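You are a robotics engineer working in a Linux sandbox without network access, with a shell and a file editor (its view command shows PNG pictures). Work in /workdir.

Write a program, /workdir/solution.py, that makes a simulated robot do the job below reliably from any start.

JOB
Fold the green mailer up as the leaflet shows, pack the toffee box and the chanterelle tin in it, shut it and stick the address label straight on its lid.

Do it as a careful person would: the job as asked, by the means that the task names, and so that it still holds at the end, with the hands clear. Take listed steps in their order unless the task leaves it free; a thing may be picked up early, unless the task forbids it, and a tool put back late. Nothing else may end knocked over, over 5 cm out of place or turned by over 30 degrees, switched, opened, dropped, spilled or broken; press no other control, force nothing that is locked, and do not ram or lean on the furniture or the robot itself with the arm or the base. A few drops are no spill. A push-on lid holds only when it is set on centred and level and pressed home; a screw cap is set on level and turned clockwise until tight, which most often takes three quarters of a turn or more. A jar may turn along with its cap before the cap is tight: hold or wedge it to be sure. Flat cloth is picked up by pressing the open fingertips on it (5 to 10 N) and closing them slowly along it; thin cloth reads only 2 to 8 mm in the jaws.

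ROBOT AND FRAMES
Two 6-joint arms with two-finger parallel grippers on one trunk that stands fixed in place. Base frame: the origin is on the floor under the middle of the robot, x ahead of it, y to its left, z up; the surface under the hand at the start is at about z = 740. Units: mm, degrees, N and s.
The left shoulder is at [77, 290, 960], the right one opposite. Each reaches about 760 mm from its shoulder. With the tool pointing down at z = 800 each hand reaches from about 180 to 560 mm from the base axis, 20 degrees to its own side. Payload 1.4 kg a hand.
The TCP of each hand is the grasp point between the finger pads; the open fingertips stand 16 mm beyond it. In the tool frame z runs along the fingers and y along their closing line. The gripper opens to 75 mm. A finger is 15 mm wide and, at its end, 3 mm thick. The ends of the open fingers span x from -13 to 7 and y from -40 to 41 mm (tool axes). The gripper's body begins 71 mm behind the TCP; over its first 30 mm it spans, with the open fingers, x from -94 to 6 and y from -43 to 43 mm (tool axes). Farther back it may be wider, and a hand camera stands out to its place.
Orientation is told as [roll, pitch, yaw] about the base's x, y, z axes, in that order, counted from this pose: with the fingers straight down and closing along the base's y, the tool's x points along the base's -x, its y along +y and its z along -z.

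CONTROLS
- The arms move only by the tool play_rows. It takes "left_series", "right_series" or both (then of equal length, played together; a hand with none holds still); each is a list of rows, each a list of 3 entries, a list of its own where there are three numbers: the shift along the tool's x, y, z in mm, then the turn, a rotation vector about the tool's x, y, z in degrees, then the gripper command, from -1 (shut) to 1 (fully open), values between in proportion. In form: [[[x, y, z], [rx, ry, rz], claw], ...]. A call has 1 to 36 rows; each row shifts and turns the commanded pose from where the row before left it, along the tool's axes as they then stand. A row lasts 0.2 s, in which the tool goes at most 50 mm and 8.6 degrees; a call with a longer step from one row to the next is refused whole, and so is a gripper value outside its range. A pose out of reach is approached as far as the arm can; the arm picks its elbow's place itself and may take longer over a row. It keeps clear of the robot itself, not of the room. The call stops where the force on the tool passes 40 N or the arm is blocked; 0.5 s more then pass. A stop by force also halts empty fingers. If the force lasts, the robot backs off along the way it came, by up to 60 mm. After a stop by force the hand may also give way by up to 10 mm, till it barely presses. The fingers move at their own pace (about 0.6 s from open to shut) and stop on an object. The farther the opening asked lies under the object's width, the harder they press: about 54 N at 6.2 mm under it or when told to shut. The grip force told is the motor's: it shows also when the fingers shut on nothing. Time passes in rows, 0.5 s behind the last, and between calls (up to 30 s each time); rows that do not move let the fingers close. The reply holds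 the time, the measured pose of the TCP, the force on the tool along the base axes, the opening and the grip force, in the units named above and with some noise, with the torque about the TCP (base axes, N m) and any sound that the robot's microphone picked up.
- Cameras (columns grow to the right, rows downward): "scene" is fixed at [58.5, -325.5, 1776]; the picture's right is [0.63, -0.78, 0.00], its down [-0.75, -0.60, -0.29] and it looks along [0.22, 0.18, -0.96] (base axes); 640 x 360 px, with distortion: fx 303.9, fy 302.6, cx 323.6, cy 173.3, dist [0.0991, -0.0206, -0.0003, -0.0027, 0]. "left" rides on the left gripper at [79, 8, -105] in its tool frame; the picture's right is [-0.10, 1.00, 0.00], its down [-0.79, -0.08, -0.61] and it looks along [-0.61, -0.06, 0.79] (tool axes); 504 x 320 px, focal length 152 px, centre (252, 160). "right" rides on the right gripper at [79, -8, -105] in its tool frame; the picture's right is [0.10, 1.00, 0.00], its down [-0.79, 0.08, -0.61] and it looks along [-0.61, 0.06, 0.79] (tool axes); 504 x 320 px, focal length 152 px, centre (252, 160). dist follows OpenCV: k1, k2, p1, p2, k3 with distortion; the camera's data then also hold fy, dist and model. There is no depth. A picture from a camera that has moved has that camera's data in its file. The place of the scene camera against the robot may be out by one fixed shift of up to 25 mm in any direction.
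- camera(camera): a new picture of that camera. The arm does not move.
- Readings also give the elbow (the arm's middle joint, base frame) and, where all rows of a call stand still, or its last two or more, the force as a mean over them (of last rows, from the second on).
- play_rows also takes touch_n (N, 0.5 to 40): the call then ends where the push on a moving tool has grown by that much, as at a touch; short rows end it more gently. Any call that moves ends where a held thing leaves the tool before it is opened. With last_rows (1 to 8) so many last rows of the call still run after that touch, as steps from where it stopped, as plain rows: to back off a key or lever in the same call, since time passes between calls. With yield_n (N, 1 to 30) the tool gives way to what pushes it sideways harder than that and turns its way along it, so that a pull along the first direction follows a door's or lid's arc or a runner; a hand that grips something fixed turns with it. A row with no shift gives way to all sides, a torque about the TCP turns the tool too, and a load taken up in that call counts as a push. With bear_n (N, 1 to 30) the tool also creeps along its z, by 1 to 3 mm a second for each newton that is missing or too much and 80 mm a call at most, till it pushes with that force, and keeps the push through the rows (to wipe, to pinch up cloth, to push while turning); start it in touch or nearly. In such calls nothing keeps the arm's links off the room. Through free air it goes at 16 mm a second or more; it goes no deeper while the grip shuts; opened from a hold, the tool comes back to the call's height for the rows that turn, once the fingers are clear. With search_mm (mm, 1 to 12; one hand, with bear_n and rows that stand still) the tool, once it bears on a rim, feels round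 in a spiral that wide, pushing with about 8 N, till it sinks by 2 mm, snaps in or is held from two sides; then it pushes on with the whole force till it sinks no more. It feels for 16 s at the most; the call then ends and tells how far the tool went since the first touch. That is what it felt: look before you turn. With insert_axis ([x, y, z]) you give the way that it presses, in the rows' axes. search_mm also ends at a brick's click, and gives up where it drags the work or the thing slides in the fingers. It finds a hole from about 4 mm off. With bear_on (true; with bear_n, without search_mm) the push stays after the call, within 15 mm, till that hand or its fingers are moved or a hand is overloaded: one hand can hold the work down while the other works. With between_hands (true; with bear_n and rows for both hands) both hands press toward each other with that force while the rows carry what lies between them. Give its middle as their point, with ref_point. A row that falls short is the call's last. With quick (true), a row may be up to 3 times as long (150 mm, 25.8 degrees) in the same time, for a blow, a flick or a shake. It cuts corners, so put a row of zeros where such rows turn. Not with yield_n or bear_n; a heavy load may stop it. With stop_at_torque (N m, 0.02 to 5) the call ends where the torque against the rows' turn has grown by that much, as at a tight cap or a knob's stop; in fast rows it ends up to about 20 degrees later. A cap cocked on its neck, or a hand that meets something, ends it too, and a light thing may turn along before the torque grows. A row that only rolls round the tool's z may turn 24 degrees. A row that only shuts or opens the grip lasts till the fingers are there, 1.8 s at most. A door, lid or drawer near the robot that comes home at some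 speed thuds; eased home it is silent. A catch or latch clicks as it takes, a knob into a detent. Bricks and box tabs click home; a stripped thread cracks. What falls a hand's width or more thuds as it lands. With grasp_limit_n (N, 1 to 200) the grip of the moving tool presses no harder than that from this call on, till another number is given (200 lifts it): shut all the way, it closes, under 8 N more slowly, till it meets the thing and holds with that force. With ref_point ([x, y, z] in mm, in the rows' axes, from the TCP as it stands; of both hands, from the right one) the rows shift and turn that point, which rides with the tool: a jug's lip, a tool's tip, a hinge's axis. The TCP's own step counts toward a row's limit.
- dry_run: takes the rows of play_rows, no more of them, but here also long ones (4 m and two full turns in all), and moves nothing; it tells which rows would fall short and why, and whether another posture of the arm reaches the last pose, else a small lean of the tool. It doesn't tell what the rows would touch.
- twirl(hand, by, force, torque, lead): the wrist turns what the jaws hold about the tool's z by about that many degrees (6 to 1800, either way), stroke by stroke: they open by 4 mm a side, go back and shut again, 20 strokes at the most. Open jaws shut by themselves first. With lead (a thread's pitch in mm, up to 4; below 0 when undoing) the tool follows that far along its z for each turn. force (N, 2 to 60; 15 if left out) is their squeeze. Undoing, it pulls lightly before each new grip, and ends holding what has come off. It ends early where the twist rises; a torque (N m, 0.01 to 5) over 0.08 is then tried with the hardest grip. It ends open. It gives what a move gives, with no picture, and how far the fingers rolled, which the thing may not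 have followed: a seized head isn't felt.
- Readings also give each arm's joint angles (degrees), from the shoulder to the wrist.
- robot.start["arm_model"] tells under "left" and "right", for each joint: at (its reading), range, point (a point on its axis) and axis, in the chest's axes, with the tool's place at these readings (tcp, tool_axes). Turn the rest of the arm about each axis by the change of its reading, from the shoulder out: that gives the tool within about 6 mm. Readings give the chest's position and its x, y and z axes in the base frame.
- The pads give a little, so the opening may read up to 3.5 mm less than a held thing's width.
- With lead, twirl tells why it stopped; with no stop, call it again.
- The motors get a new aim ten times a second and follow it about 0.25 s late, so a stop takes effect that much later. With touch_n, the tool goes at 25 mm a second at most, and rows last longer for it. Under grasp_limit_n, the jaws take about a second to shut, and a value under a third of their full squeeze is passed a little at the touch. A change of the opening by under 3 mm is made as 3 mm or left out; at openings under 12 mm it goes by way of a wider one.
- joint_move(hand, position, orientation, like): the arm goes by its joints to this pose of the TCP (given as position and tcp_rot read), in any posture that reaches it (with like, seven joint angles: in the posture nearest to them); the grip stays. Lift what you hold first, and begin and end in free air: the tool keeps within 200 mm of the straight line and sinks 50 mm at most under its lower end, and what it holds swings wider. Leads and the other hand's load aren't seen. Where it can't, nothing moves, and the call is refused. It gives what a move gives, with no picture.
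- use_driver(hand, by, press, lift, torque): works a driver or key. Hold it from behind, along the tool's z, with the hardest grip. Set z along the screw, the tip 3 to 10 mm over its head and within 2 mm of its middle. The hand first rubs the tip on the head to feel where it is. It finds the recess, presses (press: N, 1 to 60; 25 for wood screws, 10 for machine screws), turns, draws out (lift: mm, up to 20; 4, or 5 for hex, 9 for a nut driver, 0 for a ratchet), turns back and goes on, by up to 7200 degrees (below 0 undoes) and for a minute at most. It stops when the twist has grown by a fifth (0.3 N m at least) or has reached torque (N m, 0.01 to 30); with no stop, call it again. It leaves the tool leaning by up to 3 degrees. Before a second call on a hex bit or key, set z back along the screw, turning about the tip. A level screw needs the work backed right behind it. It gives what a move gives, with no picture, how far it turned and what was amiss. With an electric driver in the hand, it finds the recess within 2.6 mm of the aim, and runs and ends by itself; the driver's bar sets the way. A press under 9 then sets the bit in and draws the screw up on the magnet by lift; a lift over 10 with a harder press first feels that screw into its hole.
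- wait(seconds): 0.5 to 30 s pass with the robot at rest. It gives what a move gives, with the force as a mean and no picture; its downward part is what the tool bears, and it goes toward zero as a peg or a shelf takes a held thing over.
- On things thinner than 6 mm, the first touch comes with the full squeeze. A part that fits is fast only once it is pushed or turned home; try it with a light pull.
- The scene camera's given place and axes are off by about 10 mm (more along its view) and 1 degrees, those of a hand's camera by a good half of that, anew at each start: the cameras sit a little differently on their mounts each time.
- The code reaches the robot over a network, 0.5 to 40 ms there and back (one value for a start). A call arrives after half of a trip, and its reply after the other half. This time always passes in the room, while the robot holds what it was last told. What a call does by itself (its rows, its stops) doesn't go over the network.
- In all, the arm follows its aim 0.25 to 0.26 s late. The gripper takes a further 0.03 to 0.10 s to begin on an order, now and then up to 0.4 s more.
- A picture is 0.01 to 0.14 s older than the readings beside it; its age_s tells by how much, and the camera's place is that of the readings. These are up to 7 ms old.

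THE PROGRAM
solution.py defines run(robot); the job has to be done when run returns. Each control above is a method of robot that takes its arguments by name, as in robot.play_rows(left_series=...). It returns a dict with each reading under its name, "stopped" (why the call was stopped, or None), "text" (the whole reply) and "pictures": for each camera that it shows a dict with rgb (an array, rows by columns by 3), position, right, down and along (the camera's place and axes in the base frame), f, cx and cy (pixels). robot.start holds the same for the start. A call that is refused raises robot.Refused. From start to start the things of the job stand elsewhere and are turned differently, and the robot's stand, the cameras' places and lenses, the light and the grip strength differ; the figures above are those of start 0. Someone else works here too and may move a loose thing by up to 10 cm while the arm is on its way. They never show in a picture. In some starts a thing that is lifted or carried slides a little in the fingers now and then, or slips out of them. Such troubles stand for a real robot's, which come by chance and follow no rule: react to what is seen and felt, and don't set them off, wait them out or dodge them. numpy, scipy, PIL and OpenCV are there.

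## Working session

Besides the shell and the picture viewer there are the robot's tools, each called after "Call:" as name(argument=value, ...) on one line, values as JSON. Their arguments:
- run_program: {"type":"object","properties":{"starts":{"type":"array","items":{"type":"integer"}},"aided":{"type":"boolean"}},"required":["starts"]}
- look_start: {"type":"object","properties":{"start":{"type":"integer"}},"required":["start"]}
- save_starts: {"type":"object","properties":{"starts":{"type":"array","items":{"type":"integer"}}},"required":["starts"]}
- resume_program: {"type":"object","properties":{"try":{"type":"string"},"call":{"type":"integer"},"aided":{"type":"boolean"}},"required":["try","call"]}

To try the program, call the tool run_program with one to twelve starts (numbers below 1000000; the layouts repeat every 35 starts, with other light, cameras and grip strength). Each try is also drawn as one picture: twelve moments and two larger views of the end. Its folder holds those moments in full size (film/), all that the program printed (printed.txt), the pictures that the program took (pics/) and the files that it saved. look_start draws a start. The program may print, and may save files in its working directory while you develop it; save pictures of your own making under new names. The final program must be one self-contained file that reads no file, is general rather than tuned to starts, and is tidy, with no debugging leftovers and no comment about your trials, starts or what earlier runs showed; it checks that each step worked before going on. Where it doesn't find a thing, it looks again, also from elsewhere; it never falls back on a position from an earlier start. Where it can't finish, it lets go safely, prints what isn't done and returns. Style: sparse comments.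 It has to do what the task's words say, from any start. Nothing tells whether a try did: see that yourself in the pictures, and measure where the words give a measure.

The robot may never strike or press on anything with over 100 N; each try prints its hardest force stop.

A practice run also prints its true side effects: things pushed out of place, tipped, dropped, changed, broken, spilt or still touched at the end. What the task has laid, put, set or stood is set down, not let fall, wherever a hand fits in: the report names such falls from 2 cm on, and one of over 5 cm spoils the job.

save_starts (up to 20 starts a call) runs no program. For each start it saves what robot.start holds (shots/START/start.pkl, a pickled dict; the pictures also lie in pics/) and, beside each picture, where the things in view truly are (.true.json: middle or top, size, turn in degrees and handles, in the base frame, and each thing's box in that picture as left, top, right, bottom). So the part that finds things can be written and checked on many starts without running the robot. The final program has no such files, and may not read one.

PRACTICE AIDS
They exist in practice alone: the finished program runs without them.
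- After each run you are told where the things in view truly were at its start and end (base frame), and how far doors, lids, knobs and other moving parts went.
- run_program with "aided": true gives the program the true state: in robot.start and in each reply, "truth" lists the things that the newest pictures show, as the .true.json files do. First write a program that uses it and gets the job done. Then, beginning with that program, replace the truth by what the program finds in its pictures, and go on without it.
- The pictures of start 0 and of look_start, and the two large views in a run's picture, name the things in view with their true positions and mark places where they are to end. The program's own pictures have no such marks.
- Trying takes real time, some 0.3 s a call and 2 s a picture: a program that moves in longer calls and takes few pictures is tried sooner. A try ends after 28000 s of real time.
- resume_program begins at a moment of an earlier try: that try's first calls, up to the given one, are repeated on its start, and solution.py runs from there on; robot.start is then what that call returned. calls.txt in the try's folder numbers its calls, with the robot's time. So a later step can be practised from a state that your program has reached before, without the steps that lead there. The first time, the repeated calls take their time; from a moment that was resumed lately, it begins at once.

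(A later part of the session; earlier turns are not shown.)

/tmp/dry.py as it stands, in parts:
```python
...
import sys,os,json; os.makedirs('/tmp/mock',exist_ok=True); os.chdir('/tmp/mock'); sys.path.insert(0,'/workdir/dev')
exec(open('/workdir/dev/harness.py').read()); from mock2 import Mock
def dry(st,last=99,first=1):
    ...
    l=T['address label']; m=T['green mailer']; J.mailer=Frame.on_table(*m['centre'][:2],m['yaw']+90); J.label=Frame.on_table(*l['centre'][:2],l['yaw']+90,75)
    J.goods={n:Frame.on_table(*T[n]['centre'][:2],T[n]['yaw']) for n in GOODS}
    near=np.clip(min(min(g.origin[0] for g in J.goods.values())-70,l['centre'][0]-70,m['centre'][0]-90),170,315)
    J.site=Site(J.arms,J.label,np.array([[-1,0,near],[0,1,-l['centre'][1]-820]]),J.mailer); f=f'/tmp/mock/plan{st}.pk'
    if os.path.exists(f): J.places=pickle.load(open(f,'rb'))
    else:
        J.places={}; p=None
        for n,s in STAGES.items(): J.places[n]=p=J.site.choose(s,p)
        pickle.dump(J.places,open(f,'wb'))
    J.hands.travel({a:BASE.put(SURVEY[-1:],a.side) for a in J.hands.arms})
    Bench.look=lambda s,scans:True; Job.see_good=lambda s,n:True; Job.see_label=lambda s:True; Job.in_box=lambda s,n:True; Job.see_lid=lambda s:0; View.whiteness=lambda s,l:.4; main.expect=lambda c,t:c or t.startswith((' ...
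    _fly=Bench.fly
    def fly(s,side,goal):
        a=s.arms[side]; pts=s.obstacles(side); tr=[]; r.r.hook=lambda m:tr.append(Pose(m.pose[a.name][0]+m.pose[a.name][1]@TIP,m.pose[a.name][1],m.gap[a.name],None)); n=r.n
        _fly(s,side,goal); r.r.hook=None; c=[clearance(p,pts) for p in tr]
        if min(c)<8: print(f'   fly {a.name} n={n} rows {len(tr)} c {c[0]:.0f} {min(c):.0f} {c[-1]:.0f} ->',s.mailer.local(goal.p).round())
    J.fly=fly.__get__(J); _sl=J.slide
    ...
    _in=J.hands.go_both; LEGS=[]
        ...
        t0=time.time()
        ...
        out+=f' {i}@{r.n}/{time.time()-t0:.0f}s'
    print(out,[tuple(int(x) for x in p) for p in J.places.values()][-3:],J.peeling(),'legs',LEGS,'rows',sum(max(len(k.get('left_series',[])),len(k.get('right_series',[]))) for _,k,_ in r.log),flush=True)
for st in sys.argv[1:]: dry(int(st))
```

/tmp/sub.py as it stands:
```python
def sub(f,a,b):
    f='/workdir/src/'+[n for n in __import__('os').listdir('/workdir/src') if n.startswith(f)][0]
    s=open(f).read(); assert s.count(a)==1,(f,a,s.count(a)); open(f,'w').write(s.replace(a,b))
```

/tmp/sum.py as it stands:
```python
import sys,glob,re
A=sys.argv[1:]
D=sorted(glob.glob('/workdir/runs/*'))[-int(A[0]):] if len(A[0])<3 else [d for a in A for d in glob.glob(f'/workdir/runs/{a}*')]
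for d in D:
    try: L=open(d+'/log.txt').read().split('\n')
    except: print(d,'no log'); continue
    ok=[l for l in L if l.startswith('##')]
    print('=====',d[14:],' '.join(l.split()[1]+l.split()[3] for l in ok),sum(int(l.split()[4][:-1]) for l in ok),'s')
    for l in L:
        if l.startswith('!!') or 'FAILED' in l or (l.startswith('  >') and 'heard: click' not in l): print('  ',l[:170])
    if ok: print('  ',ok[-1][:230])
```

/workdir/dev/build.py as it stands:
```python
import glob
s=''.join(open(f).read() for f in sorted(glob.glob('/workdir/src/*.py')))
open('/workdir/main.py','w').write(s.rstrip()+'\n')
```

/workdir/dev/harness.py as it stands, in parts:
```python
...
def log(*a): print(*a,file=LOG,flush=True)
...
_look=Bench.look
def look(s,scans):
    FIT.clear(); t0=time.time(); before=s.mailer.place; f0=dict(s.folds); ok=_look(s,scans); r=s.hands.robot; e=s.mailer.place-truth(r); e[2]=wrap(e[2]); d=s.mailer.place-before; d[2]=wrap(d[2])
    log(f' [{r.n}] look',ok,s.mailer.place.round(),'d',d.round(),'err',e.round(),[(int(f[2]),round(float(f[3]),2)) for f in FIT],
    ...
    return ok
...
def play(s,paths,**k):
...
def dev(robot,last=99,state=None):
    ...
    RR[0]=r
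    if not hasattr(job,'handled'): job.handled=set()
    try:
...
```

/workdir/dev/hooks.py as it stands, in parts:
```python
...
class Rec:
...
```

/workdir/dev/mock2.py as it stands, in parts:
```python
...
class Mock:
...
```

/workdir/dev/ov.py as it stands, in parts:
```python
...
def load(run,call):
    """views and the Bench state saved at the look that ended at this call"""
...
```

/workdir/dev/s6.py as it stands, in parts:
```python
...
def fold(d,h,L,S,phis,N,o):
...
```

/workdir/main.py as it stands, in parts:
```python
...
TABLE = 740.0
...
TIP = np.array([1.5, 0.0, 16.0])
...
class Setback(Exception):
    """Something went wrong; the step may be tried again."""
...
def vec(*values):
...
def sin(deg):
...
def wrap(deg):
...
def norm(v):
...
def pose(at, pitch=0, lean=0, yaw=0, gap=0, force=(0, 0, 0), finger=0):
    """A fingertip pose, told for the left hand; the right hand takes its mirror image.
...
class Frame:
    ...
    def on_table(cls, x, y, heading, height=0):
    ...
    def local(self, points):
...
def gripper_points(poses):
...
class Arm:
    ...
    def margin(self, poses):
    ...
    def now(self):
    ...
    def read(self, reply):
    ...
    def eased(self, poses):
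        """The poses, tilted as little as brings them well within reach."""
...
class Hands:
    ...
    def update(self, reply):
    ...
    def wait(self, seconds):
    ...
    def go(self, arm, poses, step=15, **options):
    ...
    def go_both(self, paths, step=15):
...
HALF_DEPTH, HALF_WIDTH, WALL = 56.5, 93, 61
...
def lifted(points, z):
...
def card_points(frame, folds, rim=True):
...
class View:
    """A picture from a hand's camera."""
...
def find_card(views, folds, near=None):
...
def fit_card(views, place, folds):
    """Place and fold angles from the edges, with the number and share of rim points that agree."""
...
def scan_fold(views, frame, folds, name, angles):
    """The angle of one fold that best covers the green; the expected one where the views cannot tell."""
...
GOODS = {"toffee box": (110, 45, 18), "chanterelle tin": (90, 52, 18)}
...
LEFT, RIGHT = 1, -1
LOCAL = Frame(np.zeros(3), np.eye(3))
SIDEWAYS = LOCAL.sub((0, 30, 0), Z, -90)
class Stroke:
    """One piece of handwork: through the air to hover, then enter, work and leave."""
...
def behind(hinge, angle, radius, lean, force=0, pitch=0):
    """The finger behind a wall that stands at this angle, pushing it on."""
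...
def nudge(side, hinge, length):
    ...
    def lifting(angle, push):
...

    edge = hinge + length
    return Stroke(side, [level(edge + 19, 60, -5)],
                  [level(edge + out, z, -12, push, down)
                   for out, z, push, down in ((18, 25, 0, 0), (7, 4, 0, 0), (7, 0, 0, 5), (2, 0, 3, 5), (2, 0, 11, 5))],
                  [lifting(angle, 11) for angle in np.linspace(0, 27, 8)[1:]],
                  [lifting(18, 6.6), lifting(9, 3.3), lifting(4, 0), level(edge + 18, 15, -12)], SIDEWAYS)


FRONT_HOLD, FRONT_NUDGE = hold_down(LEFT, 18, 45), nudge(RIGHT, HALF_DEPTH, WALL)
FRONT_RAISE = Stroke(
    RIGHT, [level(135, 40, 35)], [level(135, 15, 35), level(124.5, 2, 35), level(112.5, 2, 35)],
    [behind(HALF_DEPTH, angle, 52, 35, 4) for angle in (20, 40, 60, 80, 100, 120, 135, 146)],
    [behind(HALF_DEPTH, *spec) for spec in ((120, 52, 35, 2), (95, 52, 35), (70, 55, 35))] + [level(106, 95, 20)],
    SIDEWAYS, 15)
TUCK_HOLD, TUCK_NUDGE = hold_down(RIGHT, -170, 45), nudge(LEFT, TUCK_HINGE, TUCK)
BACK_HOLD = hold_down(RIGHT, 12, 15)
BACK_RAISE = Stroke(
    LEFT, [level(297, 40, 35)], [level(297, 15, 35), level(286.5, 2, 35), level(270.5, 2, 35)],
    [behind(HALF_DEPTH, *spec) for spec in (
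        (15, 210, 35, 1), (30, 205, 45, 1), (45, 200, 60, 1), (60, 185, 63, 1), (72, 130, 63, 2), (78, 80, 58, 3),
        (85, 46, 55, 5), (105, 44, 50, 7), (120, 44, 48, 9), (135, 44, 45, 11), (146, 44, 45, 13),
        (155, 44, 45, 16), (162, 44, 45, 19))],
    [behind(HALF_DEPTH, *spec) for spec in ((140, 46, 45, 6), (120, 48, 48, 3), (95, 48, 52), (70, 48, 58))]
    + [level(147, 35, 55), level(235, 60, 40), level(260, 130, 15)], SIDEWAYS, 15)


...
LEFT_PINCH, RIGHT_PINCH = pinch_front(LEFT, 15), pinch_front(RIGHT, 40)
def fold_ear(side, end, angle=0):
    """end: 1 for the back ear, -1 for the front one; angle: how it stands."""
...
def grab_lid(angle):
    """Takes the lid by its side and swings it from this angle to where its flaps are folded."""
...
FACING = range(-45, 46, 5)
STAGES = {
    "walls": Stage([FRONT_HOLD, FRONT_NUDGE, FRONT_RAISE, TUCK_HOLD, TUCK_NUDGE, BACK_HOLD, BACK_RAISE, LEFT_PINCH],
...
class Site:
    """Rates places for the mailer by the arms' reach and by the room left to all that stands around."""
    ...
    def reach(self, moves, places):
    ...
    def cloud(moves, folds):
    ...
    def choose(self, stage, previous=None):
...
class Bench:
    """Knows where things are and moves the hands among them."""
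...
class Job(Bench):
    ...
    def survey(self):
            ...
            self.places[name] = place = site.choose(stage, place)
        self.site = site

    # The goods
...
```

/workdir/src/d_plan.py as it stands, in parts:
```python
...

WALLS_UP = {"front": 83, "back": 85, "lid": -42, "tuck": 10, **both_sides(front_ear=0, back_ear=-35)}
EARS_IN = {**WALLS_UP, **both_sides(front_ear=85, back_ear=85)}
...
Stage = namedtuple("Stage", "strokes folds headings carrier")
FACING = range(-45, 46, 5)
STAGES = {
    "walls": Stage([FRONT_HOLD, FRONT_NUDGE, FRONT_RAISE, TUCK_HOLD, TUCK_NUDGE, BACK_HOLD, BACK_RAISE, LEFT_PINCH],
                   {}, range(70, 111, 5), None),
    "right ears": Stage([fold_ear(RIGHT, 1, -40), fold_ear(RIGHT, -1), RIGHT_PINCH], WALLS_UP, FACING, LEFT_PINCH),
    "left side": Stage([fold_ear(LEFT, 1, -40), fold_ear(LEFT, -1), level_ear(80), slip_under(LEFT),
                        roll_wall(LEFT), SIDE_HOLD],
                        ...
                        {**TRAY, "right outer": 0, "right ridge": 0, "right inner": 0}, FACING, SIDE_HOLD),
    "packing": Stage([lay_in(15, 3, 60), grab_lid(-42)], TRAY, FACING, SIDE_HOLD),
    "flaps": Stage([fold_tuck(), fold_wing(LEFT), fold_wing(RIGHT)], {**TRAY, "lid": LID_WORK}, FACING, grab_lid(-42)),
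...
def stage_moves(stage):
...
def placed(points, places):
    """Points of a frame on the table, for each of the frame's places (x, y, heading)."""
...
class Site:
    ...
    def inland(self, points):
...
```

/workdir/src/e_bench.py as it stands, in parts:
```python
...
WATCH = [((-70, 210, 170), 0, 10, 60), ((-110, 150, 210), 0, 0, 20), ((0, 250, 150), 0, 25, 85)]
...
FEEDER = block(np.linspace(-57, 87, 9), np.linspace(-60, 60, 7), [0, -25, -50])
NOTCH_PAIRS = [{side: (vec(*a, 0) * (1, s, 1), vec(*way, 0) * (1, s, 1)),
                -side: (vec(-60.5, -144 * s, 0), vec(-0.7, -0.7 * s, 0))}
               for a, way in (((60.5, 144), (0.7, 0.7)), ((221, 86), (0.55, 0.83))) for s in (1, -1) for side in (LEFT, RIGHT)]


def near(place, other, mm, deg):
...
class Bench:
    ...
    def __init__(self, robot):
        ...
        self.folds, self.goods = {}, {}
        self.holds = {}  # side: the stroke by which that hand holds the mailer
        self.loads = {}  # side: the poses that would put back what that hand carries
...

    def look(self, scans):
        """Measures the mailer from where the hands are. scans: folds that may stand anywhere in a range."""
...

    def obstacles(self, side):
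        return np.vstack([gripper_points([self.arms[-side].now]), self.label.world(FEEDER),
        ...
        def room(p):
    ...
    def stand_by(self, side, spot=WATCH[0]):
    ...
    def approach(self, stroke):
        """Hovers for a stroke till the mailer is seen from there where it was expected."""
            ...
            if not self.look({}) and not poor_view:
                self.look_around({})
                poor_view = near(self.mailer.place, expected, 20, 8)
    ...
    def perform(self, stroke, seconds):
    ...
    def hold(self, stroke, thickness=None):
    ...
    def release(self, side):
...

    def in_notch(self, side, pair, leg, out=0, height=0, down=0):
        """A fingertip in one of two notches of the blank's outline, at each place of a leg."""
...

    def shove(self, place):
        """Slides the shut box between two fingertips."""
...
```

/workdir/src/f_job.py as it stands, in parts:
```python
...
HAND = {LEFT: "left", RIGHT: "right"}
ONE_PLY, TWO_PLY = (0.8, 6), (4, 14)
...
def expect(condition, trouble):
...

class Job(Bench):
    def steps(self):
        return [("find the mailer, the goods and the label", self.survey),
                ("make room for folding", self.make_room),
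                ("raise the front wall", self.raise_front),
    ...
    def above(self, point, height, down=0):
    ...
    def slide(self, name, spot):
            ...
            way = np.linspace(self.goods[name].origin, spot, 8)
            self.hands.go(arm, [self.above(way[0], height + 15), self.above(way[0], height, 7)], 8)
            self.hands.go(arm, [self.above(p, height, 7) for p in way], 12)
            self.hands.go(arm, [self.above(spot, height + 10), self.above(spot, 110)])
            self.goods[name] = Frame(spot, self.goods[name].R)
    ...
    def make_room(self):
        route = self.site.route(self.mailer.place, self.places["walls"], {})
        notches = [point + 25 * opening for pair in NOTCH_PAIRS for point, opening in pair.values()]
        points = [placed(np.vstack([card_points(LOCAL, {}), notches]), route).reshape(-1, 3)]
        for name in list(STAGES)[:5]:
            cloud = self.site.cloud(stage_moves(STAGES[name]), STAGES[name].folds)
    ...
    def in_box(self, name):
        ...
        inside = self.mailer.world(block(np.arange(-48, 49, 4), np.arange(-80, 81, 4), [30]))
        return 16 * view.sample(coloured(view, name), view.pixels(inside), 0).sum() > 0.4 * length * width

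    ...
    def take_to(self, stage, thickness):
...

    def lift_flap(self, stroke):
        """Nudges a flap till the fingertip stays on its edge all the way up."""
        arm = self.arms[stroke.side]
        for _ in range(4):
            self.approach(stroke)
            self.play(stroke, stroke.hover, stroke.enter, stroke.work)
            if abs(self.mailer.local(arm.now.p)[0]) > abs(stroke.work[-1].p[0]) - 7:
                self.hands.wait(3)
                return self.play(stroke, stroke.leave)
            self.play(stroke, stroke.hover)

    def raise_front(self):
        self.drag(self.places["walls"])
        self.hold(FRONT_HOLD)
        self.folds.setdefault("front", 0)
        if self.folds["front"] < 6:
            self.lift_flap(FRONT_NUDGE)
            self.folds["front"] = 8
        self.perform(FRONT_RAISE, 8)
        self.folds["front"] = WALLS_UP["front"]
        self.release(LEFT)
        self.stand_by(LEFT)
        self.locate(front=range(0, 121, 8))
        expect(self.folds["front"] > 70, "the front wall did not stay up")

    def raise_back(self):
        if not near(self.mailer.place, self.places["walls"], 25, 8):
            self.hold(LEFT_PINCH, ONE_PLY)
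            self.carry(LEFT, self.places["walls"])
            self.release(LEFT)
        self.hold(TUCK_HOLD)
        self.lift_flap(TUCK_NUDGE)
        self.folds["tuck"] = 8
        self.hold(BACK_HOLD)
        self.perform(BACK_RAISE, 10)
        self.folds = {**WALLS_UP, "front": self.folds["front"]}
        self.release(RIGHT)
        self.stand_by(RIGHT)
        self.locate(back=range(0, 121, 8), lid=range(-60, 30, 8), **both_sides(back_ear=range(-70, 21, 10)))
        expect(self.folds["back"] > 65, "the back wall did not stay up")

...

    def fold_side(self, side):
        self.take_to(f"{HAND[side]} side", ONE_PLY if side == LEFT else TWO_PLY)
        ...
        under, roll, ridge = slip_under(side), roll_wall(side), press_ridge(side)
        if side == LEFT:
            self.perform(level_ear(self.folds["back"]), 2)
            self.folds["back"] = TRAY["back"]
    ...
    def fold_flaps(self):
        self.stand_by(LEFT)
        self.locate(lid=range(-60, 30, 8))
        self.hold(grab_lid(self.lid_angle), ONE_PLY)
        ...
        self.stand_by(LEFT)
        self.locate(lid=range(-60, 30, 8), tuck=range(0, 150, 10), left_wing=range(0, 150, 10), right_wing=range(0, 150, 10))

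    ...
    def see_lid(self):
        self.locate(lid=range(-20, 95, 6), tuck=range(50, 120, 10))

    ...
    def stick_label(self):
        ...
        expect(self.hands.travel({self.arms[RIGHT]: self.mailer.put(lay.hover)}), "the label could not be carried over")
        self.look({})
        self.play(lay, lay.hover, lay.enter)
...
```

```bash
cd /workdir
cat > /tmp/e1.py <<'E'
exec(open('/tmp/sub.py').read())
# nudge with a feel of the table
sub('c','''    return Stroke(side, [level(edge + 19, 60, -5)],
                  [level(edge + out, z, -12, push, down)
                   for out, z, push, down in ((18, 25, 0, 0), (7, 4, 0, 0), (7, 0, 0, 5), (2, 0, 3, 5), (2, 0, 11, 5))],
                  [lifting(angle, 11) for angle in np.linspace(0, 27, 8)[1:]],
''','''    return Stroke(side, [level(edge + 19, 60, -5)],
                  [level(edge + 18, 25, -12), level(edge + 9, 6, -12), level(edge + 9, 0, -12, 0, 12)],
                  [level(edge + 8, 0, -12, 0, 4), level(edge + 2, 0, -12, 3, 4), level(edge + 2, 0, -12, 12, 4)]
                  + [lifting(angle, 12) for angle in np.linspace(0, 27, 8)[1:]],
''')
sub('c','''BACK_RAISE = Stroke(
    LEFT, [level(297, 40, 35)], [level(297, 15, 35), level(286.5, 2, 35), level(270.5, 2, 35)],
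    [behind(HALF_DEPTH, *spec) for spec in (
        (15, 210, 35, 1), (30, 205, 45, 1), (45, 200, 60, 1), (60, 185, 63, 1), (72, 130, 63, 2), (78, 80, 58, 3),
        (85, 46, 55, 5), (105, 44, 50, 7), (120, 44, 48, 9), (135, 44, 45, 11), (146, 44, 45, 13),
        (155, 44, 45, 16), (162, 44, 45, 19))],
    [behind(HALF_DEPTH, *spec) for spec in ((140, 46, 45, 6), (120, 48, 48, 3), (95, 48, 52), (70, 48, 58))]
    + [level(147, 35, 55), level(235, 60, 40), level(260, 130, 15)], SIDEWAYS, 15)
''','''

def on_back(angle, down):
    return behind(HALF_DEPTH, angle, 46, 45)._replace(force=vec(0, -1.5, -down))


BACK_RAISE = Stroke(
    LEFT, [level(297, 40, 35)], [level(297, 15, 35), level(286.5, 2, 35), level(270.5, 2, 35)],
    [behind(HALF_DEPTH, *spec) for spec in (
        (15, 210, 35, 1), (30, 205, 45, 1), (45, 200, 60, 1), (60, 185, 63, 1), (72, 130, 63, 2), (78, 80, 58, 3),
        (85, 48, 55, 5), (105, 46, 50, 7), (120, 46, 48, 8), (135, 46, 45, 9))] + [on_back(138, 10)], [], SIDEWAYS, 15)


def crease_back(depth):
    """Presses the leaning back wall on down, so far that it springs back to upright."""
    return Stroke(LEFT, [], [], [on_back(146, 11), on_back(154, 14), on_back(depth, 17)],
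                  [on_back(140, 5)] + [behind(HALF_DEPTH, *spec) for spec in ((120, 46, 48, 1), (95, 47, 52), (70, 48, 58))]
                  + [level(147, 35, 55), level(235, 60, 40), level(260, 130, 15)], SIDEWAYS, 8)
''')
sub('d','''    "walls": Stage([FRONT_HOLD, FRONT_NUDGE, FRONT_RAISE, TUCK_HOLD, TUCK_NUDGE, BACK_HOLD, BACK_RAISE, LEFT_PINCH],
                   {}, range(70, 111, 5), None),
''','''    "front wall": Stage([FRONT_HOLD, FRONT_NUDGE, FRONT_RAISE, LEFT_PINCH], {}, ACROSS, None),
    "back wall": Stage([TUCK_HOLD, TUCK_NUDGE, BACK_HOLD, BACK_RAISE, crease_back(160)], {"front": 83}, ACROSS, LEFT_PINCH),
''')
sub('d','FACING = range(-45, 46, 5)','FACING, ACROSS = range(-45, 46, 5), range(70, 111, 5)')
sub('d','"back": 85, "lid": -42,','"back": 90, "lid": -25,')
s=open('/workdir/src/d_plan.py').read().replace('grab_lid(-42)','grab_lid(-30)'); open('/workdir/src/d_plan.py','w').write(s)
# bench
sub('e','''NOTCH_PAIRS = [{side: (vec(*a, 0) * (1, s, 1), vec(*way, 0) * (1, s, 1)),
                -side: (vec(-60.5, -144 * s, 0), vec(-0.7, -0.7 * s, 0))}
               for a, way in (((60.5, 144), (0.7, 0.7)), ((221, 86), (0.55, 0.83))) for s in (1, -1) for side in (LEFT, RIGHT)]
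''','''PRESS_POINTS = lifted([(-90, 0), (250, 0), *((x, s * y) for s in (1, -1) for x, y in (
    (-85, 70), (-25, 125), (25, 125), (0, 190), (85, 70), (175, 60)))], 3)
FOLD_RANGES = {"front": range(0, 121, 8), "back": range(0, 121, 8), "lid": range(-56, 95, 7), "tuck": range(0, 150, 10),
               "ear": range(-70, 121, 10), "wing": range(0, 150, 10), "outer": range(0, 91, 10)}
''')
s=open('/workdir/src/e_bench.py').read()
a=s.index('    def in_notch'); b=s.index('    def shove')
s=s[:a]+'''    def on_blank(self, side, point, places, height=0, down=0):
        """A fingertip on a point of the blank, at each of these places of it."""
        poses = [pose(p + height * Z, np.interp(p[0], [220, 360], [-25, 5]), force=(0, 0, -down))
                 for p in placed(point[None], places)[:, 0]]
        return [self.arms[side].eased([p])[0] for p in poses]

    def press_points(self, leg):
        """The best two points to drag the blank by along this leg, and how well they will do."""
        def rate(side, point):
            way = self.on_blank(side, point, places)
            return min(2 * self.arms[side].margin(way), self.site.room(gripper_points(way)),
                       self.site.inland(np.array([p.p for p in way])).min() - 25, 15)

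        places = leg[np.linspace(0, len(leg) - 1, 5).astype(int)]
        left, right = (np.array([rate(side, point) for point in PRESS_POINTS]) for side in (LEFT, RIGHT))
        ys = placed(PRESS_POINTS, places)[..., 1]
        apart = (ys[:, :, None] - ys[:, None]).min(0)
        score = np.minimum(np.minimum.outer(left, right), apart - 160) + apart / 100
        a, b = np.unravel_index(score.argmax(), score.shape)
        return score.max(), {LEFT: PRESS_POINTS[a], RIGHT: PRESS_POINTS[b]}

    def drag(self, place):
        """Slides the flat blank under two fingertips, leg by leg."""
        def tips(side, places, *how):
            return self.on_blank(side, points[side], places, *how)

        def together(step, *parts):
            paths = {arm: sum((tips(side, *part) for part in parts), []) for side, arm in self.arms.items()}
            if not self.hands.go_both(paths, step):
                raise Setback("the blank could not be moved")

        for _ in range(8):
            if near(self.mailer.place, place, 14, 5):
                return
            route = self.site.route(self.mailer.place, place, self.folds, self.goods.values())
            spun = np.abs(route[:, 2] - route[0, 2])
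            legs = [route[spun <= most] for most in (105, 85, 65, 45, 20)]
            options = [(*self.press_points(leg), leg) for leg in {len(leg): leg for leg in legs}.values()]
            _, points, leg = max(options, key=lambda option: min(option[0], 8) + abs(option[2][-1, 2] - route[0, 2]) / 20)
            for side in sorted(self.arms, key=lambda side: side * (self.arms[side].now.p - tips(side, leg)[0].p)[1]):
                self.fly(side, tips(side, leg[:1], 70)[0])
            if not (self.locate() and near(self.mailer.place, leg[0], 15, 6)):
                continue
            leg[0] += (*(self.mailer.place - leg[0])[:2], wrap(self.mailer.heading - leg[0, 2]))
            together(8, (leg[:1], 12), (leg[:1], 0), (leg[:1], 0, 12))
            self.mailer = Frame.on_table(*leg[len(leg) // 2])
            together(12, (leg, 0, 12))
            self.mailer = Frame.on_table(*leg[-1])
            together(12, (leg[-1:], 0, 8), (leg[-1:], 0, 4), (leg[-1:], 0), (leg[-1:], 8), (leg[-1:], 70))
            self.locate()
        raise Setback("the blank does not get to its place")

'''+s[b:]
a=s.index('    def look(self'); b=s.index('    def obstacles')
s=s[:a]+'''    def look(self, unsure=(), anywhere=False):
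        """Measures the mailer from where the hands are. unsure: folds that may stand at any angle."""
        views = [View(self.hands, arm) for side, arm in self.arms.items() if side not in self.holds]

        def fit(place):
            place, folds, count, share = fit_card(views, place, self.folds)
            for name in unsure:
                folds[name] = scan_fold(views, Frame.on_table(*place), {name: 0, **folds}, name, FOLD_RANGES[name.split()[-1]])
            if unsure:
                place, folds, count, share = fit_card(views, place, folds)
            return share * (count > 20), Frame.on_table(*place), folds

        best = fit(self.mailer.place)
        for start in [self.mailer.place] + [None] * anywhere:
            if best[0] < 0.8:
                other = fit(find_card(views, self.folds, start))
                best = other if other[0] > best[0] + 0.03 else best
        if best[0] > 0.6:
            self.mailer, self.folds = best[1:]
        return best[0] > 0.6

    def locate(self, *unsure):
        """Looks, and if need be looks again from elsewhere; False if the hands had to move for that."""
        unsure = [*self.worked, *unsure]
        at_once = self.look(unsure) or self.look_around(unsure)
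        self.worked = []
        return at_once

    def look_around(self, unsure=()):
        for spot in WATCH:
            for side in set(self.arms) - set(self.holds):
                self.stand_by(side, spot)
            if self.look(unsure, anywhere=True):
                return False
        raise Setback("the mailer is not to be seen as it should be")

'''+s[b:]
s=s.replace('self.look({})','self.look()').replace('self.look_around({})','self.look_around()')
open('/workdir/src/e_bench.py','w').write(s)
sub('e','''        self.holds = {}  # side: the stroke''','''        self.worked = []  # folds that have been worked on since they were last seen
        self.holds = {}  # side: the stroke''')
# job
sub('f','''[self.above(way[0], height + 15), self.above(way[0], height, 7)], 8)''','''[self.above(way[0], height + 15), self.above(way[0], height, 12)], 8)''')
sub('f','''[self.above(p, height, 7) for p in way], 12)
            self.hands.go(arm, [self.above(spot, height + 10), self.above(spot, 110)])''','''[self.above(p, height, 12) for p in way], 12)
            self.hands.go(arm, [self.above(spot, height, 5), self.above(spot, height), self.above(spot, height + 10),
                                self.above(spot, 110)])''')
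sub('f','''self.places["walls"], {})
        notches = [point + 25 * opening for pair in NOTCH_PAIRS for point, opening in pair.values()]
        points = [placed(np.vstack([card_points(LOCAL, {}), notches]), route).reshape(-1, 3)]
        for name in list(STAGES)[:5]:''','''self.places["front wall"], {})
        points = [placed(card_points(LOCAL, {}), route).reshape(-1, 3)]
        for name in list(STAGES)[:6]:''')
sub('f','> 0.4 * length * width','> 0.12 * length * width')
s=open('/workdir/src/f_job.py').read()
a=s.index('    def lift_flap'); b=s.index('    def fold_side')
s=s[:a]+'''    def lift_flap(self, stroke):
        """Feels for the table beside a flap, then nudges it till the fingertip stays on its edge all the way up."""
        arm, level = self.arms[stroke.side], 0
        for _ in range(4):
            self.approach(stroke)
            self.play(stroke, stroke.hover, stroke.enter, frame=self.mailer.sub(level * Z))
            level = np.clip(arm.now.p[2] - TABLE + 0.5, -12, 5)
            self.play(stroke, stroke.work, frame=self.mailer.sub(level * Z))
            if abs(self.mailer.local(arm.now.p)[0]) > abs(stroke.work[-1].p[0]) - 7:
                self.hands.wait(3)
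                self.play(stroke, stroke.leave)
                return self.mailer.sub(level * Z)
            self.play(stroke, stroke.hover)
        raise Setback("the flap does not come up from the table")

    def raise_front(self):
        if self.folds.get("front", 0) > 75:
            return
        self.drag(self.places["front wall"])
        self.hold(FRONT_HOLD)
        self.worked = ["front"]
        if self.folds.get("front", 0) < 15:
            self.lift_flap(FRONT_NUDGE)
            self.folds["front"] = 8
        self.perform(FRONT_RAISE, 8)
        self.folds["front"] = WALLS_UP["front"]
        self.release(LEFT)
        self.stand_by(LEFT)
        self.locate()
        expect(self.folds["front"] > 75, "the front wall did not stay up")

    def raise_back(self):
        if not near(self.mailer.place, self.places["back wall"], 25, 8):
            self.take_to("back wall", ONE_PLY)
            self.release(LEFT)
        self.worked = ["back", "lid", "left back ear", "right back ear"]
        if self.folds.get("back", 0) < 25:
            self.hold(TUCK_HOLD)
            self.lift_flap(TUCK_NUDGE)
            self.folds["tuck"] = 8
        self.hold(BACK_HOLD)
        self.approach(BACK_RAISE)
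        self.play(BACK_RAISE, BACK_RAISE.poses)
        self.folds.update(back=135, lid=-48)
        self.release(RIGHT)
        self.stand_by(RIGHT)
        crease = crease_back(self.crease_depth)
        self.play(crease, crease.work)
        self.hands.wait(10)
        self.play(crease, crease.leave)
        self.folds = {**WALLS_UP, "front": self.folds["front"]}
        self.locate()
        self.crease_depth += np.clip(1.5 * (92 - self.folds["back"]), 0, 10) * (self.folds["back"] > 70)
        expect(self.folds["back"] > 86, "the back wall did not stay upright")

    def fold_ears(self, side):
        self.take_to("right ears" if side == RIGHT else "left side", ONE_PLY)
        for end, name in ((1, f"{HAND[side]} back ear"), (-1, f"{HAND[side]} front ear")):
            for _ in range(3):
                if self.folds[name] < 60:
                    self.worked = [name]
                    self.perform(fold_ear(side, end, min(self.folds[name], WALLS_UP[name])), 6)
                    self.folds[name] = EARS_IN[name]
                    self.locate()
            expect(self.folds[name] > 60, f"the {name} did not stay in")

'''+s[b:]
s=s.replace('self.locate(lid=range(-60, 30, 8))','self.locate("lid")').replace('self.locate(lid=range(-60, 30, 8), tuck=range(0, 150, 10), left_wing=range(0, 150, 10), right_wing=range(0, 150, 10))','self.locate("lid", "tuck", "left wing", "right wing")').replace('self.locate(lid=range(-20, 95, 6), tuck=range(50, 120, 10))','self.locate("lid", "tuck")').replace('self.look({})','self.look()')
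s=s.replace('''class Job(Bench):
''','''class Job(Bench):
    crease_depth = 162

''')
s=s.replace('''        if side == LEFT:
            self.perform(level_ear''','''        if self.folds["back"] < 88 and side == LEFT:
            self.perform(level_ear''')
s=s.replace('''                self.hands.wait(3)
                self.play(stroke, stroke.leave)
                return self.mailer.sub(level * Z)
''','''                self.hands.wait(3)
                return self.play(stroke, stroke.leave)
''')
s=s.replace('arm, level = self','arm, offset = self').replace('level * Z','offset * Z').replace('level = np.clip','offset = np.clip')
open('/workdir/src/f_job.py','w').write(s)
s=open('/workdir/dev/harness.py').read()
s=s.replace('def look(s,scans):','def look(s,scans=(),anywhere=False):').replace('ok=_look(s,scans)','ok=_look(s,scans,anywhere)')
s=s.replace("    if not hasattr(job,'handled'): job.handled=set()","    if not hasattr(job,'worked'): job.worked=[]\n    if 'walls' in getattr(job,'places',{}): job.places['front wall']=job.places['back wall']=job.places['walls']")
open('/workdir/dev/harness.py','w').write(s)
s=open('/tmp/dry.py').read().replace('Bench.look=lambda s,scans:True','Bench.look=lambda s,*a,**k:True').replace("for p in J.places.values()][-3:]","for p in J.places.values()][:3],[round(J.site.rate(stage_moves(STAGES[n]),STAGES[n].folds,p[None])[0]) for n,p in J.places.items()]")
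open('/tmp/dry.py','w').write(s)
E
cp -r src /tmp/src_081; python3 /tmp/e1.py && python3 dev/build.py && rm -f /tmp/mock/plan*.pk; cp /tmp/dry.py /tmp/sum.py /tmp/tr.py /tmp/fold.py /tmp/sub.py dev/; (python3 /tmp/dry.py 29 2 26 > /tmp/d1.txt 2>&1 &  python3 /tmp/dry.py 0 14 4 > /tmp/d2.txt 2>&1; wait; cat /tmp/d1.txt /tmp/d2.txt)
```

```text
  SETBACK 29 raise the front wall the flap does not come up from the table
29 near 304: 1@1/1s [(446, 10, 110), (398, -35, 90), (434, 160, 0)] [23, 40, 40, 40, 38, 40, 40, 40] (25, 90) legs [15, 5, 18, 5] rows 317
   slide cha [338. 261.] [330. 345.]
  SETBACK 2 raise the front wall the flap does not come up from the table
2 near 268: 1@5/1s [(386, -65, 90), (386, -65, 90), (386, -35, 15)] [40, 40, 40, 40, 40, 40, 40, 40] (25, -90) legs [15, 5, 12, 5] rows 364
   slide tof [376. 330.] [465. 360.]
   slide cha [258. 207.] [300. 360.]
  SETBACK 26 raise the front wall the flap does not come up from the table
26 near 188: 1@9/1s [(386, -35, 90), (386, -35, 90), (398, 10, 10)] [40, 40, 40, 40, 40, 40, 40, 40] (25, -90) legs [18, 5, 13, 5] rows 421
   slide tof [475. 174.] [495. 270.]
  SETBACK 0 raise the front wall the flap does not come up from the table
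0 near 198: 1@5/1s [(374, -80, 90), (374, -80, 90), (386, -50, 10)] [40, 40, 28, 36, 40, 40, 40, 40] (0, 90) legs [19, 5] rows 289
   slide tof [394. 369.] [345. 465.]
  SETBACK 14 raise the front wall the flap does not come up from the table
14 near 275: 1@5/1s [(446, -5, 100), (410, -35, 90), (434, 160, 0)] [29, 40, 40, 40, 38, 40, 40, 40] (25, 90) legs [5, 5] rows 253
   slide cha [395. 333.] [390. 360.]
   slide tof [608. 248.] [480. 390.]
  SETBACK 4 raise the front wall the flap does not come up from the table
4 near 315: 1@9/1s [(410, -50, 90), (410, -50, 90), (422, -5, 5)] [40, 40, 40, 40, 40, 40, 40, 40] (25, 90) legs [19, 5] rows 345
```

```bash
cd /workdir; cat > /tmp/pl.py <<'E'
import sys,os,json; os.makedirs('/tmp/mock',exist_ok=True); os.chdir('/tmp/mock'); sys.path.insert(0,'/workdir/dev')
exec(open('/workdir/dev/harness.py').read()); from mock2 import Mock
def mk(st):
    r=Rec(Mock(st)); J=Job(r); T={}
    for f in glob.glob(f'/workdir/shots/{st}/pics/*.true.json'):
        for t in json.load(open(f))['things']: T[t['name']]=t
    l=T['address label']; m=T['green mailer']; J.mailer=Frame.on_table(*m['centre'][:2],m['yaw']+90); J.label=Frame.on_table(*l['centre'][:2],l['yaw']+90,75)
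    J.goods={n:Frame.on_table(*T[n]['centre'][:2],T[n]['yaw']) for n in GOODS}
    near=np.clip(min(min(g.origin[0] for g in J.goods.values())-70,l['centre'][0]-70,m['centre'][0]-90),170,315)
    J.site=Site(J.arms,J.label,np.array([[-1,0,near],[0,1,-l['centre'][1]-820]]),J.mailer); return J
E
cat > /tmp/t.py <<'E'
exec(open('/tmp/pl.py').read())
J=mk(29); S=J.site; print(J.label.place,S.far)
for x,h in((380,90),(410,90),(440,90),(410,75),(410,105)):
  P=np.array([(x,y,h) for y in range(0,200,25)],float); print(x,h)
  for n in('FRONT_HOLD','FRONT_NUDGE','FRONT_RAISE','LEFT_PINCH'):
    k=getattr(main,n); mv=[(k.side,k.poses)]
    print('  ',n,S.reach(mv,P).round(),S.room(placed(S.cloud(mv,{}),P)).round())
print([ (st,mk(st).label.place.round().tolist()) for st in range(35)])
E
python3 /tmp/t.py
```

```text
[ 376. -217.   -2.] 704.0
380 90
   FRONT_HOLD [48. 46. 45. 44. 44. 43. 43. 43.] [28. 28. 28. 28. 28. 28. 28. 28.]
   FRONT_NUDGE [ 20.  15.   9.   3.  -9. -15. -18. -28.] [11. 26. 28. 28. 28. 28. 28. 28.]
   FRONT_RAISE [48. 48. 48. 48. 48. 47. 45. 40.] [-37. -26. -11.  -1.  21.  28.  28.  28.]
   LEFT_PINCH [35. 38. 41. 43. 46. 48. 49. 51.] [28. 28. 28. 28. 28. 28. 28. 28.]
410 90
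   FRONT_HOLD [47. 46. 45. 44. 43. 43. 43. 43.] [36. 36. 36. 36. 36. 36. 36. 36.]
   FRONT_NUDGE [ 15.  10.   3.  -9. -14. -18. -27. -37.] [11. 27. 36. 36. 36. 36. 36. 36.]
   FRONT_RAISE [44. 45. 45. 44. 43. 42. 37. 29.] [-37. -27. -12.  -1.  22.  36.  36.  36.]
   LEFT_PINCH [32. 36. 39. 42. 44. 47. 48. 50.] [36. 36. 36. 36. 36. 36. 36. 36.]
440 90
   FRONT_HOLD [47. 46. 45. 44. 43. 43. 43. 40.] [39. 44. 44. 44. 44. 44. 44. 44.]
   FRONT_NUDGE [ 10.   3. -12. -13. -19. -28. -37. -47.] [11. 28. 44. 44. 44. 44. 44. 44.]
   FRONT_RAISE [40. 40. 40. 40. 37. 32. 25. 18.] [-37. -26. -11.  -1.  23.  44.  44.  44.]
   LEFT_PINCH [25. 34. 37. 40. 43. 45. 47. 48.] [39. 44. 44. 44. 44. 44. 44. 44.]
410 75
   FRONT_HOLD [43. 43. 41. 38. 35. 31. 28. 24.] [26. 35. 35. 35. 35. 35. 35. 35.]
   FRONT_NUDGE [ 11.   6.  -0. -11. -18. -18. -26. -36.] [ 9. 19. 35. 35. 35. 35. 35. 35.]
   FRONT_RAISE [44. 45. 46. 48. 50. 53. 51. 43.] [-37. -35. -20.  -1.  14.  35.  35.  35.]
   LEFT_PINCH [40. 43. 45. 47. 49. 51. 52. 53.] [26. 35. 35. 35. 35. 35. 35. 35.]
410 105
   FRONT_HOLD [53. 51. 49. 48. 48. 46. 45. 44.] [19. 34. 34. 34. 34. 34. 34. 34.]
   FRONT_NUDGE [ 22.  16.   9.  -3.  -9. -18. -28. -38.] [11. 25. 34. 34. 34. 34. 34. 34.]
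   FRONT_RAISE [32. 32. 31. 30. 26. 21. 14.  8.] [-37. -27. -12.  -1.  22.  34.  34.  34.]
   LEFT_PINCH [20. 28. 32. 35. 38. 41. 43. 45.] [19. 34. 34. 34. 34. 34. 34. 34.]
[(0, [268.0, -418.0, -23.0]), (1, [240.0, -363.0, -17.0]), (2, [485.0, -396.0, 37.0]), (3, [464.0, -414.0, 8.0]), (4, [598.0, -357.0, 16.0]), (5, [403.0, -365.0, -28.0]), (6, [399.0, -291.0, 20.0]), (7, [392.0, -425.0, -15.0]), (8, [452.0, -413.0, -13.0]), (9, [361.0, -348.0, 37.0]), (10, [569.0, -438.0, 13.0]), (11, [299.0, -443.0, -17.0]), (12, [533.0, -354.0, 14.0]), (13, [394.0, -426.0, 20.0]), (14, [345.0, -230.0, 16.0]), (15, [372.0, -274.0, -6.0]), (16, [437.0, -359.0, -33.0]), (17, [404.0, -374.0, 7.0]), (18, [614.0, -210.0, 25.0]), (19, [361.0, -477.0, 30.0]), (20, [399.0, -331.0, 2.0]), (21, [234.0, -234.0, -6.0]), (22, [337.0, -423.0, -3.0]), (23, [516.0, -381.0, -29.0]), (24, [553.0, -372.0, 18.0]), (25, [314.0, -314.0, -16.0]), (26, [405.0, -388.0, 38.0]), (27, [398.0, -362.0, -36.0]), (28, [548.0, -293.0, 9.0]), (29, [376.0, -217.0, -2.0]), (30, [309.0, -405.0, -31.0]), (31, [538.0, -251.0, 0.0]), (32, [372.0, -348.0, -21.0]), (33, [550.0, -446.0, 21.0]), (34, [597.0, -203.0, -27.0])]
```

```bash
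cd /workdir; cat > /tmp/e2.py <<'E'
exec(open('/tmp/sub.py').read())
sub('d','''    "front wall": Stage([FRONT_HOLD, FRONT_NUDGE, FRONT_RAISE, LEFT_PINCH], {}, ACROSS, None),''','''    "front wall": Stage([FRONT_HOLD, FRONT_RAISE, LEFT_PINCH], {}, ACROSS, None),''')
sub('d','''STAGES = {''','''NUDGING = Stage([FRONT_HOLD, FRONT_NUDGE], {}, ACROSS, None)
STAGES = {''')
sub('e','''lifted([(-90, 0), (250, 0), *((x, s * y) for s in (1, -1) for x, y in (
    (-85, 70), (-25, 125),''','''lifted([(250, 0), *((x, s * y) for s in (1, -1) for x, y in (
    (-35, 40), (-30, 125),''')
sub('f','''        self.site = site
''','''        self.places["nudging"] = site.choose(NUDGING, self.places["front wall"])
        self.site = site
''')
sub('f','''self.mailer.place, self.places["front wall"], {})''','''self.mailer.place, self.places["nudging"], {})''')
sub('f','''        self.drag(self.places["front wall"])
        self.hold(FRONT_HOLD)
        self.worked = ["front"]
        if self.folds.get("front", 0) < 15:
            self.lift_flap(FRONT_NUDGE)
            self.folds["front"] = 8
''','''        if self.folds.get("front", 0) < 15:
            self.drag(self.places["nudging"])
            self.hold(FRONT_HOLD)
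            self.lift_flap(FRONT_NUDGE)
            self.folds["front"] = 8
        if not near(self.places["nudging"], self.places["front wall"], 8, 3):
            self.release(LEFT)
            self.drag(self.places["front wall"])
        self.hold(FRONT_HOLD)
        self.worked = ["front"]
''')
s=open('/workdir/dev/harness.py').read().replace("job.places['front wall']=job","job.places['nudging']=job.places['front wall']=job"); open('/workdir/dev/harness.py','w').write(s)
s=open('/tmp/dry.py').read().replace("        pickle.dump(J.places","        J.places['nudging']=J.site.choose(NUDGING,J.places['front wall'])\n        pickle.dump(J.places").replace("STAGES[n]","{**STAGES,'nudging':NUDGING}[n]").replace("for p in J.places.values()][:3]","for p in [J.places[k] for k in('nudging','front wall','back wall','right ears')]]")
s=s.replace("    _fly=Bench.fly","    Job.lift_flap=lambda s,k:(s.approach(k),s.play(k,[p._replace(force=0*Z) for p in k.poses]))\n    _fly=Bench.fly")
open('/tmp/dry.py','w').write(s)
E
python3 /tmp/e2.py && python3 dev/build.py && rm -f /tmp/mock/plan*.pk; (python3 /tmp/dry.py 29 2 26 21 > /tmp/d1.txt 2>&1 &  python3 /tmp/dry.py 0 14 4 18 > /tmp/d2.txt 2>&1; wait; cat /tmp/d1.txt /tmp/d2.txt)
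python3 - <<'E'
import pickle,collections
st,lg=pickle.load(open('/workdir/runs/081_start33/rec.pk','rb'))
c=collections.Counter((n,tuple(r.get('pictures',{}))) for n,k,r in lg); print(c, lg[-1][2].get('clock'), sum(max(len(k.get('left_series',[])),len(k.get('right_series',[]))) for _,k,_ in lg), sum(k.get('seconds',0) for _,k,_ in lg))
E
tail -3 runs/081_start33/calls.txt
```

```text
   slide cha [374. 446.] [375. 495.]
   fly right n=53 rows 11 c 1 1 77 -> [-210.   70.  170.]
29 near 304: 1@5/1s 2@35/4s 3@58/0s 4@70/0s 5@83/0s 6@94/0s 7@110/0s 8@123/0s 9@133/0s 10@154/0s 11@165/0s 12@176/0s 13@184/0s [(398, 25, 90), (398, 100, 90), (398, 70, 90), (434, 160, 0)] [40, 40, 40, 40, 38, 40, 40, 40, 40] (25, 90) legs [19, 5, 16, 5, 10, 5] rows 2166
   slide cha [338. 261.] [330. 345.]
   fly right n=38 rows 12 c 3 3 100 -> [-210.   70.  170.]
   shove [386. -20. -10.] [386. -80.  15.]
2 near 268: 1@5/1s 2@26/3s 3@43/0s 4@55/0s 5@69/0s 6@80/0s 7@95/0s 8@108/0s 9@118/0s 10@139/0s 11@150/0s 12@165/1s 13@173/0s [(386, -65, 90), (386, -65, 90), (386, -65, 90), (386, -35, 15)] [40, 40, 40, 40, 40, 40, 40, 40, 40] (25, -90) legs [15, 5, 12, 5, 10] rows 2060
   slide tof [376. 330.] [465. 360.]
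   slide cha [258. 207.] [300. 360.]
   fly right n=42 rows 12 c 2 2 78 -> [-210.   70.  170.]
   shove [410.  10.   0.] [386. -80.  15.]
26 near 188: 1@9/1s 2@30/3s 3@47/0s 4@59/0s 5@72/0s 6@83/0s 7@98/0s 8@110/0s 9@121/0s 10@142/0s 11@153/0s 12@168/1s 13@176/0s [(386, -35, 90), (386, -35, 90), (386, -35, 90), (398, 10, 10)] [40, 40, 40, 40, 40, 40, 40, 40, 40] (25, -90) legs [18, 5, 13, 5, 11] rows 2100
   slide cha [318. 368.] [345. 510.]
   slide tof [487. 345.] [480. 510.]
   fly right n=52 rows 11 c 1 1 79 -> [-210.   70.  170.]
   fly right n=65 rows 6 c 29 5 5 -> [ -91. -175.   45.]
21 near 170: 1@9/1s 2@35/2s 3@57/0s 4@69/0s 5@82/0s 6@93/0s 7@109/0s 8@122/0s 9@133/0s 10@154/0s 11@165/0s 12@176/0s 13@184/0s [(350, 55, 90), (362, 85, 110), (362, 70, 90), (374, 130, 10)] [38, 35, 22, 24, 40, 40, 40, 40, 40] (0, 90) legs [22, 5, 5, 5] rows 2147
   slide tof [475. 174.] [495. 270.]
   fly right n=33 rows 12 c 3 3 77 -> [-210.   70.  170.]
   fly right n=46 rows 9 c 50 5 5 -> [ -91. -175.   45.]
0 near 198: 1@5/1s 2@21/1s 3@38/0s 4@50/0s 5@63/0s 6@74/0s 7@89/0s 8@102/0s 9@112/0s 10@131/0s 11@142/0s 12@153/0s 13@161/0s [(374, -80, 90), (374, -80, 90), (374, -80, 90), (386, -50, 10)] [40, 40, 28, 36, 40, 40, 40, 40, 40] (0, 90) legs [19, 5] rows 1885
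   slide tof [394. 369.] [345. 480.]
   fly right n=48 rows 11 c 1 1 78 -> [-210.   70.  170.]
14 near 275: 1@5/1s 2@30/2s 3@53/0s 4@65/0s 5@78/0s 6@89/0s 7@105/0s 8@119/0s 9@129/0s 10@150/0s 11@161/0s 12@172/0s 13@180/0s [(386, 40, 90), (386, 115, 90), (386, 70, 90), (434, 160, 0)] [40, 40, 40, 40, 38, 40, 40, 40, 40] (25, 90) legs [7, 5, 10, 5] rows 2061
   slide cha [395. 333.] [390. 360.]
   slide tof [608. 248.] [480. 390.]
   fly right n=38 rows 12 c 3 3 100 -> [-210.   70.  170.]
4 near 315: 1@9/1s 2@26/1s 3@43/0s 4@55/0s 5@68/0s 6@79/0s 7@94/0s 8@107/0s 9@117/0s 10@136/0s 11@147/0s 12@158/0s 13@166/0s [(410, -50, 90), (410, -50, 90), (410, -50, 90), (422, -5, 5)] [40, 40, 40, 40, 40, 40, 40, 40, 40] (25, 90) legs [19, 5] rows 1910
   slide tof [685. 481.] [405. 540.]
   fly right n=33 rows 12 c 3 3 100 -> [-210.   70.  170.]
18 near 315: 1@5/1s 2@21/1s 3@38/0s 4@50/0s 5@63/0s 6@74/0s 7@90/0s 8@103/0s 9@113/0s 10@130/0s 11@141/0s 12@152/0s 13@160/0s [(410, -50, 90), (410, -50, 90), (410, -50, 90), (422, 145, 5)] [40, 40, 40, 40, 40, 40, 40, 40, 40] (25, 90) legs [12, 5] rows 1928
Counter({('play_rows', ()): 125, ('camera', ('left',)): 42, ('camera', ('right',)): 28, ('wait', ()): 12}) None 1354 53
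205 424.4 s camera
206 426.6 s play_rows
207 426.6 s camera
```

```bash
cd /workdir; python3 - <<'E'
import pickle
st,lg=pickle.load(open('/workdir/runs/082_start14/rec.pk','rb')); print(list(st)); print(st['text'][:300])
E
cat >> dev/harness.py <<'E'
def auto(robot,last=99,states=()):
    """fresh start, or resume: picks the saved step (run,step,start) whose hands stand where the robot's do"""
    if 'arm_model' in robot.start and not states: return dev(robot,last)
    best=(1e9,None)
    for st in states:
        d=sorted(glob.glob(f'/workdir/runs/{st[0]:03d}_*start{st[2]}'))[0]; job=pickle.load(open(f'{d}/step{st[1]}.pk','rb'))[0]
        best=min(best,(sum(norm(a.reading[0]-a.reading[1]@TIP-robot.start[a.name+'_position']) for a in job.hands.arms),st))
    log('resume match',best)
    dev(robot,last,best[1] if best[0]<6 else None)
E
cat > solution.py <<'E'
exec(open('/workdir/dev/harness.py').read())
main.ATTEMPTS=2
def run(robot): auto(robot,99,[(81,7,33)])
E
```

```text
['stopped', 'text', 'clock', 'left_position', 'left_tcp_rot', 'left_contact_force', 'left_torque', 'left_finger_gap', 'left_grasp_force', 'left_joint angles', 'left_elbow', 'right_position', 'right_tcp_rot', 'right_contact_force', 'right_torque', 'right_finger_gap', 'right_grasp_force', 'right_joint angles', 'right_elbow', 'chest position', 'chest axes', 'taken', 'truth', 'pictures', 'arm_model']
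taken
```

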